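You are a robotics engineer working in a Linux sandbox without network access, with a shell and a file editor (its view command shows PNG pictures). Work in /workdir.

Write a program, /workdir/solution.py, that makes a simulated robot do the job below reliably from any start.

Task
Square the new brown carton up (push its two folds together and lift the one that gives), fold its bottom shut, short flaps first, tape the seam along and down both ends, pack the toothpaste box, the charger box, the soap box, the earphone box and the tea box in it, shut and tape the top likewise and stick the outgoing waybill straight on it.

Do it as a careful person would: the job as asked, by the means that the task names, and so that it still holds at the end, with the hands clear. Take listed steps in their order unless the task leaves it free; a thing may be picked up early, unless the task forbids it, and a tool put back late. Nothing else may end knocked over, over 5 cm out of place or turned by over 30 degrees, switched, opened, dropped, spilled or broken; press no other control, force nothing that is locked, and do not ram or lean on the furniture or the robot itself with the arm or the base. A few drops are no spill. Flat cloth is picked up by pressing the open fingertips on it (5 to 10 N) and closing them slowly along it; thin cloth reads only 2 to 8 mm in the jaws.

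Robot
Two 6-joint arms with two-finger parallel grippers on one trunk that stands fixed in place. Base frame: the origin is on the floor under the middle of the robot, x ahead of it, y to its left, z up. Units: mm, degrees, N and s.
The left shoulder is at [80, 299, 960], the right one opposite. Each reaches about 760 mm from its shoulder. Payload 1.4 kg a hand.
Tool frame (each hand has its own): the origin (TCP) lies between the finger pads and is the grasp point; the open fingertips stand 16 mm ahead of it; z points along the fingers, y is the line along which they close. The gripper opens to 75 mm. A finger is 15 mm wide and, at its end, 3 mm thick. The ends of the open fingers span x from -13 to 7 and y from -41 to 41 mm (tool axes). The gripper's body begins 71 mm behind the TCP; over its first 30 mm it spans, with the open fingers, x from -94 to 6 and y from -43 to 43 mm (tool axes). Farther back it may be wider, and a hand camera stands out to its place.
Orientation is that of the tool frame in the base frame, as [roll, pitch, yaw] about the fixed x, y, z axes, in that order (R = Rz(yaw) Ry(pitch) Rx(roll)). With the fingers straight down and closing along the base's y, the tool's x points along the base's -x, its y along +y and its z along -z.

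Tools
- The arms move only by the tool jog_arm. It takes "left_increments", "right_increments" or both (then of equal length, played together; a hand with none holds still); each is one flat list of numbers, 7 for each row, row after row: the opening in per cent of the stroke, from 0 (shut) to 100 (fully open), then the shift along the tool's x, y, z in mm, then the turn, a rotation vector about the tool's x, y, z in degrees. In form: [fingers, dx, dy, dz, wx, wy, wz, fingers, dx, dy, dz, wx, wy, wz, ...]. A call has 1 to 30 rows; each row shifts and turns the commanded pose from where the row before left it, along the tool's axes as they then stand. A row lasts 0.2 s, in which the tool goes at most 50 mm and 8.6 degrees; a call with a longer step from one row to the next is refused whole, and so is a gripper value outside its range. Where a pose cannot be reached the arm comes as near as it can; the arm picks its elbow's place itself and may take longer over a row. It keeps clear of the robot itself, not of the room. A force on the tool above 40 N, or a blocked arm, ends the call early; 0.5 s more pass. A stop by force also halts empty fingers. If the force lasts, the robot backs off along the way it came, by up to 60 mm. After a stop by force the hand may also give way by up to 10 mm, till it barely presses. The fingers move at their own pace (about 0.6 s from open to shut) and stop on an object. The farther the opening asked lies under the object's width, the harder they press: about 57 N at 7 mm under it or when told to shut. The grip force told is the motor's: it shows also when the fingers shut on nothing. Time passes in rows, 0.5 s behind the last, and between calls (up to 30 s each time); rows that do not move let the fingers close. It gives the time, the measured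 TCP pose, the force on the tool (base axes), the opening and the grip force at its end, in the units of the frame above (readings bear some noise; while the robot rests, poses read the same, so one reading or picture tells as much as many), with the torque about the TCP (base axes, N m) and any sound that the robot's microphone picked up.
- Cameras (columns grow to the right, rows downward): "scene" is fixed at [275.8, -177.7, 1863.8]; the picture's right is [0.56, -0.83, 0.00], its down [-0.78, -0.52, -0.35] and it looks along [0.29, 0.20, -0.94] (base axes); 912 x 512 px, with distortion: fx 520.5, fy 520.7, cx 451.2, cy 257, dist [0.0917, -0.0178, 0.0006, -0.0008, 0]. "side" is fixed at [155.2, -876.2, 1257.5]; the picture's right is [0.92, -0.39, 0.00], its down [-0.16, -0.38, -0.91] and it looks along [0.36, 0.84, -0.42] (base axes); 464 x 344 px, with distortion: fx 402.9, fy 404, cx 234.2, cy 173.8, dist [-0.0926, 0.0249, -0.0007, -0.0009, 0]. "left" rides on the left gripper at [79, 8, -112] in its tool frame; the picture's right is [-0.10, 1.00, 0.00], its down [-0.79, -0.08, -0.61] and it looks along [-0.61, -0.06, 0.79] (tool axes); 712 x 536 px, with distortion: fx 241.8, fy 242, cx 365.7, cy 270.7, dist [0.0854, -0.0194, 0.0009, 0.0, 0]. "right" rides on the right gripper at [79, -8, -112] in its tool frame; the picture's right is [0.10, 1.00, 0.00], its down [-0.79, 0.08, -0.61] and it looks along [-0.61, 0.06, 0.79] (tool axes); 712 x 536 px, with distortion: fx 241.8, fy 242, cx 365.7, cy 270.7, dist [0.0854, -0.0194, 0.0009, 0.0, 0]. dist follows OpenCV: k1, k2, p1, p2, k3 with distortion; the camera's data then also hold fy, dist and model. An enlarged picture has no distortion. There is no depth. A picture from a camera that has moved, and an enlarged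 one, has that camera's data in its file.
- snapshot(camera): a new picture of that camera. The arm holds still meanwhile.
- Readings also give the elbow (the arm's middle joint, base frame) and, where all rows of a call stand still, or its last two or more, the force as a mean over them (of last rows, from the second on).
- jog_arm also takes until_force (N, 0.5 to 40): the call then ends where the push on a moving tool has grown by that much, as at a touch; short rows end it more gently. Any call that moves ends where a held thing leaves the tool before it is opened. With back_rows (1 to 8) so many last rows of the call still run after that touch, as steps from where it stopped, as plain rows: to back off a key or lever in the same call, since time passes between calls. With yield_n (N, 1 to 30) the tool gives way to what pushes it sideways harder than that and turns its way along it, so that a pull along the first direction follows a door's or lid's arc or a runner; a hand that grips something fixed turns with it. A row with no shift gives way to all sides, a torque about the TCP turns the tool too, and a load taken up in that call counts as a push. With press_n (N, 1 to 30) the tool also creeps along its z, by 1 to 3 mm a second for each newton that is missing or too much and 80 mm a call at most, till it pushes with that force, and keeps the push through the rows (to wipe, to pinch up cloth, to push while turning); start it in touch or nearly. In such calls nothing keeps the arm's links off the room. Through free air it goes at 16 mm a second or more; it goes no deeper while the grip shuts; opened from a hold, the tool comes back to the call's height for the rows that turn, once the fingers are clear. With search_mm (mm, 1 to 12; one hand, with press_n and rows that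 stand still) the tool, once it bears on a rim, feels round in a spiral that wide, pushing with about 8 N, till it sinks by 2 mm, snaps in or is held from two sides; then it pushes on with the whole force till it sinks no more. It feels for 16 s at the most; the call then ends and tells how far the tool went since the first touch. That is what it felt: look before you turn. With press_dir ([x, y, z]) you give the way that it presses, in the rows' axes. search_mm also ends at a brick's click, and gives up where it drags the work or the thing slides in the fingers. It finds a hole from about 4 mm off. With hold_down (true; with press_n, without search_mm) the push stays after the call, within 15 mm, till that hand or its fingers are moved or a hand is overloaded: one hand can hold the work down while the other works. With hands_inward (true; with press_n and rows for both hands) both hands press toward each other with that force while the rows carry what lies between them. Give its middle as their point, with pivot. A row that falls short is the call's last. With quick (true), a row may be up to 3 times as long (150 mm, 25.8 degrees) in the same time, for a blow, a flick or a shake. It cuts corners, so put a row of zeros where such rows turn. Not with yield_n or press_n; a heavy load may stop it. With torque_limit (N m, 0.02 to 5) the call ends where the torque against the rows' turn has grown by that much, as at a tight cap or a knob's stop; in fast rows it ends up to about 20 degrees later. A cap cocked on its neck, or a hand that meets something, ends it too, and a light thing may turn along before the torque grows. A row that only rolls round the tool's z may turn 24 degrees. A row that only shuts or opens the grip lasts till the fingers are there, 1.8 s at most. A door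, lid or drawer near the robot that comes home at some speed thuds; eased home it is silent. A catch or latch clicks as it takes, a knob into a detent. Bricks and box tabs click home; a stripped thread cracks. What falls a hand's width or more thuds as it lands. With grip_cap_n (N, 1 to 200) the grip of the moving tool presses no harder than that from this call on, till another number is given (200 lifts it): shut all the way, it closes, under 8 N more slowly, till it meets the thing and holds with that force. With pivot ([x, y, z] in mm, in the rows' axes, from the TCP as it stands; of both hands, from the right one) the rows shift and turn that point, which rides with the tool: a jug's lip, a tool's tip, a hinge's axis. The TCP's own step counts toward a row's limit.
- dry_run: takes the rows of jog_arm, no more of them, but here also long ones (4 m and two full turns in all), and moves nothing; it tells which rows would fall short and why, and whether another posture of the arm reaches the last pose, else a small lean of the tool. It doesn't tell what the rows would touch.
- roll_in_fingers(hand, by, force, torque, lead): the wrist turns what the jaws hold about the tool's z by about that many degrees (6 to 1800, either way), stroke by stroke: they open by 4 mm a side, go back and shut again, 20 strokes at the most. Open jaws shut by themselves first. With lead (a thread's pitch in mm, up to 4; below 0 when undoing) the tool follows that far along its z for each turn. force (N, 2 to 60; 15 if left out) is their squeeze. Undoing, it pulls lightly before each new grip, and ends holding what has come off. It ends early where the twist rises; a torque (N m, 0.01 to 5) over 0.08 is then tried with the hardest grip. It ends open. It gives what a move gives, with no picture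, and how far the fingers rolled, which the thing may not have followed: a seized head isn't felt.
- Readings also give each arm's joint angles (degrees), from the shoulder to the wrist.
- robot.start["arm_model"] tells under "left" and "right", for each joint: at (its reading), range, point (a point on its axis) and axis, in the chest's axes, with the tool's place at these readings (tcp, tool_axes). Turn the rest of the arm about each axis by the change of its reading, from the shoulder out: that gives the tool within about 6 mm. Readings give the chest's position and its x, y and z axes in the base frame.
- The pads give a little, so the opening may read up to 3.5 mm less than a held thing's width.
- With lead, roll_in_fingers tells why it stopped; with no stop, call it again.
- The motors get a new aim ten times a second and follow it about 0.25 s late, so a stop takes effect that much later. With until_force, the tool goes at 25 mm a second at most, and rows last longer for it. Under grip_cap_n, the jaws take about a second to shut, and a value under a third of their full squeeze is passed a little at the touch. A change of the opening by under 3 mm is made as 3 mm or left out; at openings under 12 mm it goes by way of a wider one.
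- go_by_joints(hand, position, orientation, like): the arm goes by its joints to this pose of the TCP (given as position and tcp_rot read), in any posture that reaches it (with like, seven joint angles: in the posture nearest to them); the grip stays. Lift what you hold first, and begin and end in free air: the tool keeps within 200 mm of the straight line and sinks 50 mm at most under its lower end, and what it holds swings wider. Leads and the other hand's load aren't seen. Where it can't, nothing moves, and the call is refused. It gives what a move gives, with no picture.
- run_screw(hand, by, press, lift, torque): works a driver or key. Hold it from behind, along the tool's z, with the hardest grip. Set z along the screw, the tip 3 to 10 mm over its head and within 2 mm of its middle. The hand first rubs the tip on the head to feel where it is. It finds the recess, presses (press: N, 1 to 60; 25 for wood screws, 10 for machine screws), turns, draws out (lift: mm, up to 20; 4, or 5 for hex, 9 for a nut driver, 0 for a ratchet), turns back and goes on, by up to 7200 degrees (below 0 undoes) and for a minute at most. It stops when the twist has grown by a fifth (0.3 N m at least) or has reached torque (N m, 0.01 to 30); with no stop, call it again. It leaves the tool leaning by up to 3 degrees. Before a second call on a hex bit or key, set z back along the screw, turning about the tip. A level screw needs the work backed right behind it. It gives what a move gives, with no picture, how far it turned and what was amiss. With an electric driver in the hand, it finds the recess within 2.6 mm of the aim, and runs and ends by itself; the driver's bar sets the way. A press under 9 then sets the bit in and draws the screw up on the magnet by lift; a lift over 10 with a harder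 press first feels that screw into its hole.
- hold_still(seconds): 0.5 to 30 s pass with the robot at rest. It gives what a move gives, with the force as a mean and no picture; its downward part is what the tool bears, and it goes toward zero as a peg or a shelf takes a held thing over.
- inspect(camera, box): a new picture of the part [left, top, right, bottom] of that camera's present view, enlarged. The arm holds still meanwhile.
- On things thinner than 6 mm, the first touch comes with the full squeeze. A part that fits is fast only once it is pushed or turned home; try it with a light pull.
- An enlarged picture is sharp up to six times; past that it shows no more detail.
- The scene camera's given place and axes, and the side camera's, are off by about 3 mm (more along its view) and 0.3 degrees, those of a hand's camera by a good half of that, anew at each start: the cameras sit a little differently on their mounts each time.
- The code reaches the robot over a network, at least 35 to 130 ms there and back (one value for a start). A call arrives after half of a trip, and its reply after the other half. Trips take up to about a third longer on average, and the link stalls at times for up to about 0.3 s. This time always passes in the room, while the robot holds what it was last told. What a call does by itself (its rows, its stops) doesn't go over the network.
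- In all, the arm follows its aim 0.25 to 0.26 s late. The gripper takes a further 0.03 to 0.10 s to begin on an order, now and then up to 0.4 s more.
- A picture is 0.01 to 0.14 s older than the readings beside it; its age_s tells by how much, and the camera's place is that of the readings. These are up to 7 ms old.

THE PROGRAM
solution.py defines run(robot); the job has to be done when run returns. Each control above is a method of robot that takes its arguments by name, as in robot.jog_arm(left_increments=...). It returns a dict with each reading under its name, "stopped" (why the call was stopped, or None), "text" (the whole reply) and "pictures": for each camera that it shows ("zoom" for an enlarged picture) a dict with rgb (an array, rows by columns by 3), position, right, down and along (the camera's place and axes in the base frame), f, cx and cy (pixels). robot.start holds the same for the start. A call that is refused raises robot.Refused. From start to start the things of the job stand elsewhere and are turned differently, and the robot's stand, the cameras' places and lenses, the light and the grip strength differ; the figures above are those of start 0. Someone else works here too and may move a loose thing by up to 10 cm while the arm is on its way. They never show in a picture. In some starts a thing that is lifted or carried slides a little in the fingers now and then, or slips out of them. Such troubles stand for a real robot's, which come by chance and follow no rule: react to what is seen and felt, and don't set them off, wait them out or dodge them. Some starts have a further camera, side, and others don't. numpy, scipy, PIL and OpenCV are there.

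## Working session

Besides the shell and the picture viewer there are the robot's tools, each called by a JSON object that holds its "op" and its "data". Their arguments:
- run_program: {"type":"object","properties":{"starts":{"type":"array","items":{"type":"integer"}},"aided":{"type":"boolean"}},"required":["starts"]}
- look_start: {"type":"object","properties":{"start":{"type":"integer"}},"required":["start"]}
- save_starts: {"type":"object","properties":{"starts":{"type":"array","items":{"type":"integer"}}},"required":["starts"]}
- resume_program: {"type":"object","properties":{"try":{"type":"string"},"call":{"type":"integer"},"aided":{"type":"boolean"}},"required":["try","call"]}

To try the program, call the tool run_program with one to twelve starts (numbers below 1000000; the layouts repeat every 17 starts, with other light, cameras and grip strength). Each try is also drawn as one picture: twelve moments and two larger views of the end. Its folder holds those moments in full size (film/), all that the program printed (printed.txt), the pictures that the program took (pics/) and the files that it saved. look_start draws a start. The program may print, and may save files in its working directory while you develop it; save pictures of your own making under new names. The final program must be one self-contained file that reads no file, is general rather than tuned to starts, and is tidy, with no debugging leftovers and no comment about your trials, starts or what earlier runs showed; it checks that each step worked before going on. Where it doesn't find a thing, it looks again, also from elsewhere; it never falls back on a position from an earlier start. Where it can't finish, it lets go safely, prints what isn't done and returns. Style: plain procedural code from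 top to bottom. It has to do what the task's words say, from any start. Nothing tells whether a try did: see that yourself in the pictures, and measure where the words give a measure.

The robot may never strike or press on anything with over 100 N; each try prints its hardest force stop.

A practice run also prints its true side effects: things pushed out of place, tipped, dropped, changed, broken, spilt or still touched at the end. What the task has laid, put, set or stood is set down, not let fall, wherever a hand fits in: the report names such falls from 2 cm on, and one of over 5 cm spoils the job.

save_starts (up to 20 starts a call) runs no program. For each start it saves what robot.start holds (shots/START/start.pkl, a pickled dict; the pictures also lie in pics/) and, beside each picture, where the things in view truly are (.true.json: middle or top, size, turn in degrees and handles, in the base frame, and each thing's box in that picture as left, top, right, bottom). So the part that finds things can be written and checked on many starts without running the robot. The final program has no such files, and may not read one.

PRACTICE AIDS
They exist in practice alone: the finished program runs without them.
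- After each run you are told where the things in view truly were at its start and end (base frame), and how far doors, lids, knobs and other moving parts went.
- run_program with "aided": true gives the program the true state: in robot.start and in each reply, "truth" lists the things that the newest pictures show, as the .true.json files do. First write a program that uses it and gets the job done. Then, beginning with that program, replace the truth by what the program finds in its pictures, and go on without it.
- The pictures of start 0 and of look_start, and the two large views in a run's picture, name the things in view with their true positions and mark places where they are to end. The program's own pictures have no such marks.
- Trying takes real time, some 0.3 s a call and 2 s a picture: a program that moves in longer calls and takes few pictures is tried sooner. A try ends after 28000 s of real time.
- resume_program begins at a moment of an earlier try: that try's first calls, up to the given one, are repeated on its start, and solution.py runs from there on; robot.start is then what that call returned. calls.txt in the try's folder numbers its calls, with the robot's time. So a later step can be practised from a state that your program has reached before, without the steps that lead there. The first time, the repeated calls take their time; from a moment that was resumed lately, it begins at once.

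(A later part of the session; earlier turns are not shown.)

```bash
cd /workdir && ls && wc -l src/*.py dev/*.py
```

```text
a.txt
an1.py
an10.py
an11.py
an12.py
an13.py
an2.py
an3.py
an4.py
an5.py
an6.py
an7.py
an8.py
an9.py
b.txt
build.py
cn.py
dev
e1.py
e2.py
e3.py
e4.py
e5.py
e6.py
ed.py
full.py
mont.py
pics
pp.sh
res.py
runs
shots
solution.py
src
src_bak111
start0
t1.py
t10.py
t11.py
t12.py
t13.py
t14.py
t15.py
t16.py
t17.py
t18.py
t19.py
t2.py
t20.py
t21.py
t22.py
t23.py
t3.py
t4.py
t5.py
t6.py
t7.py
t8.py
t9.py
view
   108 src/a_base.py
   389 src/b_arm.py
    81 src/c_carton.py
    90 src/c_room.py
   157 src/d_see.py
   325 src/e_find.py
   291 src/g_open.py
   222 src/h_flaps.py
   121 src/i_pick.py
   152 src/j_tape.py
   104 src/k_pack.py
   134 src/l_label.py
    85 src/m_run.py
   119 dev/aid.py
   119 dev/base.py
   155 dev/exp.py
    41 dev/fake.py
  2259 dev/lib.py
    31 dev/off.py
    65 dev/plan.py
     7 dev/truths.py
    79 dev/vis.py
  5134 total
```

```bash
cd /workdir && cat src/a_base.py src/b_arm.py
```

```text
"""Squares up a carton, tapes its bottom, packs five boxes, tapes its top and labels it.

Units are mm, degrees and N. A pose is a 4 x 4 matrix in the base frame.
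"""
from contextlib import suppress

import cv2
import numpy as np
from scipy.optimize import least_squares
from scipy.spatial.transform import Rotation

HANDS = ('left', 'right')
SIDE = {'left': 1.0, 'right': -1.0}
X, Y, Z = np.eye(3)
STATE = {}
ARM = {}


# ---------------------------------------------------------------- geometry

def rot(axis, degrees):
    a = np.asarray(axis, float) / np.linalg.norm(axis)
    k = np.array([[0, -a[2], a[1]], [a[2], 0, -a[0]], [-a[1], a[0], 0]])
    return np.eye(3) + sin(degrees) * k + (1 - cos(degrees)) * k @ k


def sin(degrees):
    return np.sin(np.radians(degrees))


def cos(degrees):
    return np.cos(np.radians(degrees))


def wrap(degrees, period=360):
    return (degrees + period / 2) % period - period / 2


def heading(vector):
    return np.degrees(np.arctan2(vector[1], vector[0]))


def unit(vector):
    return vector / (np.linalg.norm(vector, axis=-1, keepdims=True) + 1e-12)


def pose(position, turn=np.eye(3)):
    T = np.eye(4)
    T[:3, :3], T[:3, 3] = turn, position
    return T


def shift(x=0.0, y=0.0, z=0.0):
    return pose([x, y, z])


def inv(T):
    return pose(-T[:3, :3].T @ T[:3, 3], T[:3, :3].T)


def xf(T, points):
    return np.asarray(points) @ T[:3, :3].T + T[:3, 3]


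def to_vector(R):
    return np.degrees(Rotation.from_matrix(R).as_rotvec())


def from_vector(w):
    return Rotation.from_rotvec(np.radians(w)).as_matrix()


def axes(z, y):
    """The rotation with this z axis whose y axis lies as near to y as it can."""
    z = unit(np.asarray(z, float))
    y = unit(y - z * (y @ z))
    return np.array([np.cross(y, z), y, z]).T


def lean(towards=0.0, tilt=0.0, spin=0.0):
    """Fingers tilted from straight down towards a heading, then spun about their own axis."""
    return rot(Z, towards) @ rot(Y, -tilt) @ np.diag([-1.0, 1, -1]) @ rot(Z, spin)


def placed(point, turn, at):
    """The pose with this rotation that brings its own point `at` to `point`."""
    return pose(np.asarray(point, float) - turn @ at, turn)


def blend(A, B, t, at=np.zeros(3)):
    turn = A[:3, :3] @ from_vector(to_vector(A[:3, :3].T @ B[:3, :3]) * t)
    return placed(xf(A, at) * (1 - t) + xf(B, at) * t, turn, at)


def rows_between(A, B, step, turn):
    angle = np.degrees(np.arccos(np.clip((np.sum(A[:3, :3] * B[:3, :3]) - 1) / 2, -1, 1)))
    return max(np.linalg.norm(B[:3, 3] - A[:3, 3]) / step, angle / turn)


def block(middle, yaw, size):
    """An obstacle: its middle, its axes and its half sizes."""
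    return np.array(middle, float), rot(Z, yaw), np.array(size) / 2


def fail(why):
    raise RuntimeError(why)


# ---------------------------------------------------------------- the arms' model

LOW = np.array([-148.0, -88, 28, -88, 2, -118])
HIGH = np.array([173.0, 118, 170, 88, 178, 118])
UPRIGHT = np.array([0.0, 0, 90, 0, 90, 0])
STIFFNESS = np.radians([80.0, 80, 80, 10, 10, 10])      # N m per degree
FRICTION = np.array([0.22, 0.78, 0.62, 0.72, 0.5, 0.4])  # degrees by which a joint trails
TIP = np.array([-3.0, 0, 16])


def joint_lines(hand):
    s, y = SIDE[hand], 300 * SIDE[hand]
    points = np.array([[60, y, 960], [80, y, 960], [80, y, 1224], [325, y, 1284], [399, y, 1284], [434.3, y, 1284]])
    lines = np.array([[0, 0, -s], [0, 1, 0], [0, 1, 0], [0, 1, 0], [0, 0, s], [-s, 0, 0]])
    cross = np.array([np.cross(a, np.eye(3)).T for a in lines])
    return points, lines, cross, pose([565.3, y, 1240], rot(Y, 90))


JOINTS = {hand: joint_lines(hand) for hand in HANDS}


def links(hand, q):
    """How each link has moved from the upright posture, and the tool's pose; q may be many."""
    points, _, cross, tool = JOINTS[hand]
    t = np.radians(np.asarray(q) - UPRIGHT)[..., None, None]
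    M = np.zeros(t.shape[:-2] + (4, 4))
    M[..., :3, :3] = np.eye(3) + np.sin(t) * cross + (1 - np.cos(t)) * (cross @ cross)
    M[..., :3, 3] = points - (M[..., :3, :3] @ points[:, :, None])[..., 0]
    M[..., 3, 3] = 1
    for j in range(1, 6):
        M[..., j, :, :] = M[..., j - 1, :, :] @ M[..., j, :, :]
    return M, M[..., 5, :, :] @ tool


def levers(hand, q):
    """The tool's pose, and a point on each joint's axis and its direction."""
    points, lines = JOINTS[hand][:2]
    M, T = links(hand, q)
    return T, (M[:, :3, :3] @ points[:, :, None])[..., 0] + M[:, :3, 3], (M[:, :3, :3] @ lines[:, :, None])[..., 0]


def torques(hand, q, loads):
    """Joint torques with which points of the tool exert these forces."""
    T, points, lines = levers(hand, q)
    return sum((np.sum(lines * np.cross(xf(T, at) - points, force), 1) / 1000 for force, at in loads), np.zeros(6))


def tool_pose(hand, q, errors=None):
    """Where the tool truly is at these joint readings, given the arm's calibrated errors."""
    errors = ARM[hand]['errors'] if errors is None else errors
    T, _, lines = levers(hand, q + errors[:6])
    return pose(T[:3, 3], from_vector(errors[6:9] @ lines[3:]) @ T[:3, :3])


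def posture(hand, T):
    """The joint angles at which an ideal arm has its tool at T; T may be many. Out of reach, the elbow is straight."""
    side, R = SIDE[hand], T[..., :3, :3]
    x, y, z = np.moveaxis(T[..., :3, 3] + R @ [-44, 0, -166.3] - [60, 300 * side, 960], -1, 0)
    swing = np.arctan2(y, x)[..., None]
    ahead = np.cos(swing) * R[..., 0, :] + np.sin(swing) * R[..., 1, :]
    across = np.cos(swing) * R[..., 1, :] - np.sin(swing) * R[..., 0, :]
    pitch = wrap(np.degrees(np.arctan2(-R[..., 2, 2], ahead[..., 2])) - 45) + 45
    out, up = np.hypot(x, y) - 20 - 74 * cos(pitch), z + 74 * sin(pitch)
    bend = np.degrees(np.arccos(np.clip((out ** 2 + up ** 2 - 264 ** 2 - 252.24 ** 2) / (2 * 264 * 252.24), -1, 1)))
    shoulder = np.degrees(np.arctan2(out, up) - np.arctan2(252.24 * sin(bend), 264 + 252.24 * cos(bend)))
    return np.stack([-side * np.degrees(swing[..., 0]), shoulder, bend + 13.76, pitch - shoulder - bend + 76.24,
                     90 + side * np.degrees(np.arcsin(np.clip(across[..., 2], -1, 1))),
                     -side * np.degrees(np.arctan2(across[..., 0], across[..., 1]))], -1)


def solve(hand, T):
    """The joint readings that truly bring the tool to T."""
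    ideal = T
    for _ in range(3):
        q = posture(hand, ideal) - ARM[hand]['errors'][:6]
        ideal = pose(T[:3, 3], links(hand, q + ARM[hand]['errors'][:6])[1][:3, :3] @ tool_pose(hand, q)[:3, :3].T @ T[:3, :3])
    return q


def margin(q):
    """How far the joints stay from their limits; q may be many."""
    return np.minimum(q - LOW, HIGH - q).min(-1)


def eased(hand, T, tip=TIP):
    """The pose T, with the fingers leaned away from the shoulder about their tips as far as the wrist needs; T may be many."""
    poses, angles = np.reshape(T, (-1, 4, 4)), np.arange(0, 25, 3)
    tips = poses[:, :3] @ np.r_[tip, 1]
    pivots = unit(np.cross(tips - JOINTS[hand][0][0], Z))
    tries = np.array([poses] * len(angles))
    tries[..., :3, :3] = [from_vector(pivots * angle) @ poses[:, :3, :3] for angle in angles]
    tries[..., :3, 3] = tips - tries[..., :3, :3] @ tip
    best = np.argmax(np.minimum(margin(posture(hand, tries)), 14) - angles[:, None] / 20, 0)
    return tries[best, np.arange(len(poses))].reshape(np.shape(T))


def lifted(hand, by, T=None):
    """The pose so far above T, or else above the hand's present aim."""
    return eased(hand, shift(z=by) @ (ARM[hand]['aim'] if T is None else T))


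# ---------------------------------------------------------------- keeping clear

def hand_balls(gap):
    """Balls (x, y, z, radius in the tool frame) that fill the fingers, the gripper, its camera and the wrist."""
    balls = [(x, y, z, 22) for x in (-74, -44, -14) for y in (-24, 24) for z in (-92, -116)]
    balls += [(x, y, z, 9) for x in (-87, -1) for y in (-36, 36) for z in (-78, -96)]
    balls += [(79, 0, -118, 22), (50, 0, -122, 12), (20, 0, -126, 12), (-44, 0, -140, 38), (-44, 0, -170, 42)]
    for z in (12, 0, -14, -28, -44, -60):
        r = max(4, 1.5 + 0.13 * (16 - z))
        for x in np.arange(7 - r, r - 13 - 0.9 * (12 - z), -1.7 * r):
            balls += [(x, side * (gap / 2 + r - 2), z, r) for side in (-1, 1)]
    return np.array(balls, float)


def arm_balls(hand, q, gap, held=None):
    """For each posture the balls' middles, then their radii, and the leeway that the fingertips get."""
    M, T = links(hand, np.atleast_2d(q))
    tool = hand_balls(gap) if held is None else np.r_[hand_balls(gap), held]
    points = JOINTS[hand][0]
    parts = [(T, tool[:, :3]), (M[:, 3], points[4:5] + 64 * Z), (M[:, 2], np.linspace(points[2], points[3], 6)),
             (M[:, 1], np.linspace(points[1], points[2], 5)[2:4])]
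    middles = np.concatenate([p @ F[:, :3, :3].transpose(0, 2, 1) + F[:, None, :3, 3] for F, p in parts], 1)
    leeway = np.zeros(middles.shape[1])
    leeway[:len(hand_balls(gap))] = np.clip(34 - 0.45 * (16 - hand_balls(gap)[:, 2]), 0, None)
    return middles.astype('f4'), np.r_[tool[:, 3], 37, np.full(8, 42.0)], leeway


def as_obstacle(hand, q, gap, held=None):
    middles, radii, _ = arm_balls(hand, q, gap, held)
    keep = (radii > 11) | (np.arange(len(radii)) % 5 == 0)
    return middles[:, keep].reshape(-1, 3), np.tile(np.maximum(radii[keep], 10), len(middles))


def clearance(hand, q, blocks, gap, held=None, other=None, working=False):
    """For each posture, how far the arm and what it holds stay from the blocks and the other arm."""
    middles, radii, leeway = arm_balls(hand, q, gap, held)
    far = np.full(middles.shape[:2], 1e3, 'f4')
    for middle, turn, half in blocks:
        x, y, z = np.abs((middles - np.float32(middle)) @ np.float32(turn)).transpose(2, 0, 1) - np.float32(half)[:, None, None]
        outside = np.sqrt(np.maximum(x, 0) ** 2 + np.maximum(y, 0) ** 2 + np.maximum(z, 0) ** 2)
        far = np.minimum(far, outside + np.minimum(np.maximum(np.maximum(x, y), z), 0))
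    if other is not None:
        squares = (middles ** 2).sum(2)[..., None] - 2 * middles @ other[0].T + (other[0] ** 2).sum(1)
        far = np.minimum(far, (np.sqrt(np.maximum(squares, 0)) - other[1]).min(2) - 15)
    return (far - radii + leeway * working).min(1)


def rate(hand, ways, blocks, gap, held=None, other=None):
    """For each way, a row of tool poses, the least of its joints' margin and its clearance."""
    q = posture(hand, np.array(ways))
    score = 1.5 * margin(q).min(1)
    for k in range(q.shape[1]):
        good = score > 0
        if good.any():
            score[good] = np.minimum(score[good], clearance(hand, q[good, k], blocks, gap, held, other, True))
    return score


def other_hand(hand):
    return HANDS[hand == 'left']


def other_arm(hand):
    other = other_hand(hand)
    return as_obstacle(other, joints(other), finger_gap(other), ARM[other]['held'])


def route(hand, start, end, blocks, gap, room=28):
    """Postures from start to end between which the joints can move evenly without touching anything."""
    other, held = other_arm(hand), ARM[hand]['held']
    weights = np.array([7, 7, 6, 4, 3, 1.5])

    def far(q):
        return clearance(hand, q, blocks, gap, held, other)

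    def length(step):
        return np.linalg.norm(step * weights, axis=-1)

    def free(a, b):
        q = np.linspace(a, b, int(length(b - a) / 15) + 2)
        need = np.minimum(ends[0] + 0.08 * length(q - start), ends[1] + 0.08 * length(q - end)) - 3
        return (far(q) >= np.minimum(room, need)).all()

    ends = far(np.array([start, end]))
    if free(start, end):
        return [start, end]
    chance = np.random.default_rng(1)
    t = chance.random((600, 1))
    vias = start * (1 - t) + end * t + chance.normal(size=(600, 6)) * chance.uniform(4, 35, (600, 1))
    vias = np.clip(vias, LOW + 5, HIGH - 5)
    vias = vias[far(vias) > room]
    outward, inward = [], []
    for via in vias[np.argsort(length(vias - start) + length(vias - end))][:200]:
        out, home = free(start, via), free(via, end)
        if out and home:
            return [start, via, end]
        outward += [via] * bool(out)
        inward += [via] * bool(home)
    for a in outward[:14]:
        for b in inward[:14]:
            if free(a, b):
                return [start, a, b, end]
    return route(hand, start, end, blocks, gap, room / 2) if room > 10 else fail(f'no clear way for the {hand} arm')


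# ---------------------------------------------------------------- moving

def note(reply):
    if 'left_position' in reply:
        STATE['reply'] = reply
    STATE['heard'] += [line for line in reply.get('text', '').split('\n') if line.startswith('heard')]
    return reply


def reading(hand, reply=None):
    reply = reply or STATE['reply']
    return pose(reply[hand + '_position'], Rotation.from_euler('xyz', reply[hand + '_tcp_rot'], degrees=True).as_matrix())


def joints(hand):
    return posture(hand, reading(hand))


def where(hand):
    return tool_pose(hand, joints(hand))


def finger_gap(hand):
    return STATE['reply'][hand + '_finger_gap']


def take_stock(hand):
    """Makes the place where the arm stands its aim, as the robot does after a stop."""
    ARM[hand].update(sent=reading(hand), q=joints(hand), aim=where(hand), force=np.zeros(3), way=np.zeros(6), trim=np.zeros(6))


def begin(robot):
    STATE.update({'robot': robot, 'heard': [], 'whole': {}, 'table colour': {}, 'scene error': np.zeros(6), 'retries': 0, 'otherwise': [], 'walls': []})
    note(robot.start if 'left_position' in robot.start else robot.hold_still(seconds=0.5))
    for hand in HANDS:
        ARM[hand] = dict(errors=np.zeros(12), opening=100.0, point=TIP, weight=[], held=None, load=None)
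        take_stock(hand)


def command(hand, q, force=np.zeros(3)):
    """The pose to ask of the soft arm so that it reaches q and exerts this force there."""
    arm = ARM[hand]
    arm['way'] = np.clip(arm['way'] + (q - arm['q']) / 0.15, -1, 1)
    arm['q'], arm['force'] = q, force
    give = torques(hand, q, arm['weight'] + [(force, arm['point'])]) / STIFFNESS
    return links(hand, np.clip(q + give + FRICTION * arm['way'] + arm['trim'], LOW + 0.5, HIGH - 0.5))[1]


def cut_short(hands, reply):
    """Takes stock after a call that ended early. That is a trouble, unless the hands fell only a little short of their aims."""
    short = max(np.linalg.norm(off_aim(hand)) for hand in hands)
    print('cut short:', round(short), reply['stopped'] or [line for line in reply['text'].split('\n') if 'out of reach' in line])
    for hand in hands:
        if not reply['stopped']:
            with suppress(STATE['robot'].Refused):
                note(STATE['robot'].go_by_joints(hand=hand, position=reply[hand + '_position'], orientation=reply[hand + '_tcp_rot']))
        take_stock(hand)
        if not reply['stopped']:
            ARM[hand]['sent'] = reading(hand, reply)
    if reply['stopped'] or short > 30:
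        fail(reply['stopped'] or 'an arm does not get where it should')


def send(tracks, openings=None, **options):
    """Plays rows of commanded poses, for one hand or both."""
    last = {hand: ARM[hand]['sent'] for hand in tracks}
    rows = []
    for k in range(len(next(iter(tracks.values())))):
        parts = int(max(rows_between(last[hand], tracks[hand][k], 49, 8.4) for hand in tracks)) + 1
        rows += [{hand: blend(last[hand], tracks[hand][k], (i + 1) / parts) for hand in tracks} for i in range(parts)]
        last = rows[-1]
    for hand, opening in (openings or {}).items():
        ARM[hand]['opening'] = float(opening)
    for first in range(0, len(rows), 30):
        increments = {hand + '_increments': [] for hand in tracks}
        for row in rows[first:first + 30]:
            for hand, T in row.items():
                step = inv(ARM[hand]['sent']) @ T
                increments[hand + '_increments'] += [ARM[hand]['opening'], *step[:3, 3].tolist(), *to_vector(step[:3, :3]).tolist()]
                ARM[hand]['sent'] = T
        reply = note(STATE['robot'].jog_arm(**increments, **options))
        if reply['stopped'] or 'out of reach' in reply['text']:
            return cut_short(list(tracks), reply)


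def follow(step=25, turn=6, openings=None, **ways):
    """Moves the hands together in straight lines through their stations: poses, or (pose, force to exert)."""
    ways = {hand: way if isinstance(way, list) else [way] for hand, way in ways.items()}
    tracks = {hand: [] for hand in ways}
    for k in range(max(map(len, ways.values()))):
        goals = {hand: way[min(k, len(way) - 1)] for hand, way in ways.items()}
        goals = {hand: goal if isinstance(goal, tuple) else (goal, np.zeros(3)) for hand, goal in goals.items()}
        rows = int(max(max(rows_between(ARM[hand]['aim'], T, step, turn), np.linalg.norm(force - ARM[hand]['force']) * 4 / step)
                       for hand, (T, force) in goals.items())) + 1
        for hand, (T, force) in goals.items():
            arm = ARM[hand]
            before = arm['force']
            for t in np.arange(1, rows + 1) / rows:
                q = solve(hand, blend(arm['aim'], T, t, arm['point']))
                if margin(q) < -4:
                    for moved in ways:
                        take_stock(moved)
                    fail(f'the {hand} arm cannot reach {T[:3, 3].round()}')
                tracks[hand].append(command(hand, q, before * (1 - t) + np.asarray(force) * t))
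            arm['aim'] = T
    send(tracks, openings)


def travel(hand, T, blocks, opening=None):
    """Takes the hand to T through free air, by a way that keeps clear of the blocks and the other arm."""
    arm = ARM[hand]
    end = solve(hand, T)
    if margin(end) < -1:
        fail(f'the {hand} arm cannot reach {T[:3, 3].round()}')
    gap = max(finger_gap(hand), 0.75 * (opening or 0))
    way, track = route(hand, arm['q'], end, blocks, gap), []
    pace = (38, 6.5) if arm['held'] is None else (28, 5)
    arm['trim'] = arm['trim'] * bool(arm['weight'])
    for a, b in zip(way, way[1:]):
        q = np.linspace(a, b, 21)
        poses, care = links(hand, q)[1], 45 / np.clip(clearance(hand, q[1:], blocks, gap, arm['held']), 18, 45)
        rows = np.r_[0, np.cumsum(care * [rows_between(A, B, *pace) for A, B in zip(poses, poses[1:])])]
        track += [command(hand, a + (b - a) * t) for t in np.interp(np.linspace(0, rows[-1], int(rows[-1]) + 2)[1:], rows, np.linspace(0, 1, 21))]
    arm['aim'] = T
    send({hand: track}, None if opening is None else {hand: opening})


def fingers(rows=3, **openings):
    send({hand: [ARM[hand]['sent']] * rows for hand in openings}, openings)


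def off_aim(hand):
    """How far the hand's working point stands from where it should."""
    arm = ARM[hand]
    return xf(where(hand), arm['point']) - xf(arm['aim'], arm['point'])


def trim(hand, against=None, gain=1.0, turning=True):
    """Learns from the readings how far the arm stays off its aim, except along what it presses against."""
    arm = ARM[hand]
    free = arm['aim'] if turning else shift(*-off_aim(hand)) @ where(hand)
    free = free if against is None else pose(against * (off_aim(hand) @ against)) @ free
    arm['trim'] = np.clip(arm['trim'] + gain * (solve(hand, free) - joints(hand)), -7, 7)


def relax(hand):
    ARM[hand]['trim'] = np.zeros(6)


def settle(*hands, within=1.5):
    """Corrects the hands, in free air, until they stand where they should. A joint that has to turn back overcomes its friction anew."""
    for back_gain in (0.3, -0.5, -0.5, -0.5):
        off = [hand for hand in hands if np.linalg.norm(off_aim(hand)) > within]
        if not off:
            return
        for hand in off:
            arm = ARM[hand]
            error = solve(hand, arm['aim']) - joints(hand)
            way = np.where(np.abs(error) > 0.12, np.sign(error), arm['way'])
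            trim(hand, gain=np.where(way * arm['way'] < 0, back_gain, 1))
            arm['way'] = way
        send({hand: [command(hand, ARM[hand]['q'], ARM[hand]['force'])] for hand in off})


def touch_down(**poses):
    """Lowers the hands towards these poses until their tips bear on something. Tells how much higher than expected that is."""
    follow(6, **{hand: shift(z=7) @ T for hand, T in poses.items()})
    free, found = {hand: STATE['reply'][hand + '_contact_force'][2] for hand in poses}, {}
    for height in np.arange(4, -18, -3):
        follow(4, **{hand: shift(z=height) @ T for hand, T in poses.items() if hand not in found})
        for hand in set(poses) - set(found):
            if STATE['reply'][hand + '_contact_force'][2] > min(free[hand], 6) + 5.5:
                found[hand] = height + off_aim(hand)[2] + 1
        if len(found) == len(poses):
            print('  touch', {hand: round(found[hand], 1) for hand in poses})
            return found
    return fail('the fingertips meet nothing')


def wait(seconds):
    note(STATE['robot'].hold_still(seconds=seconds))
```

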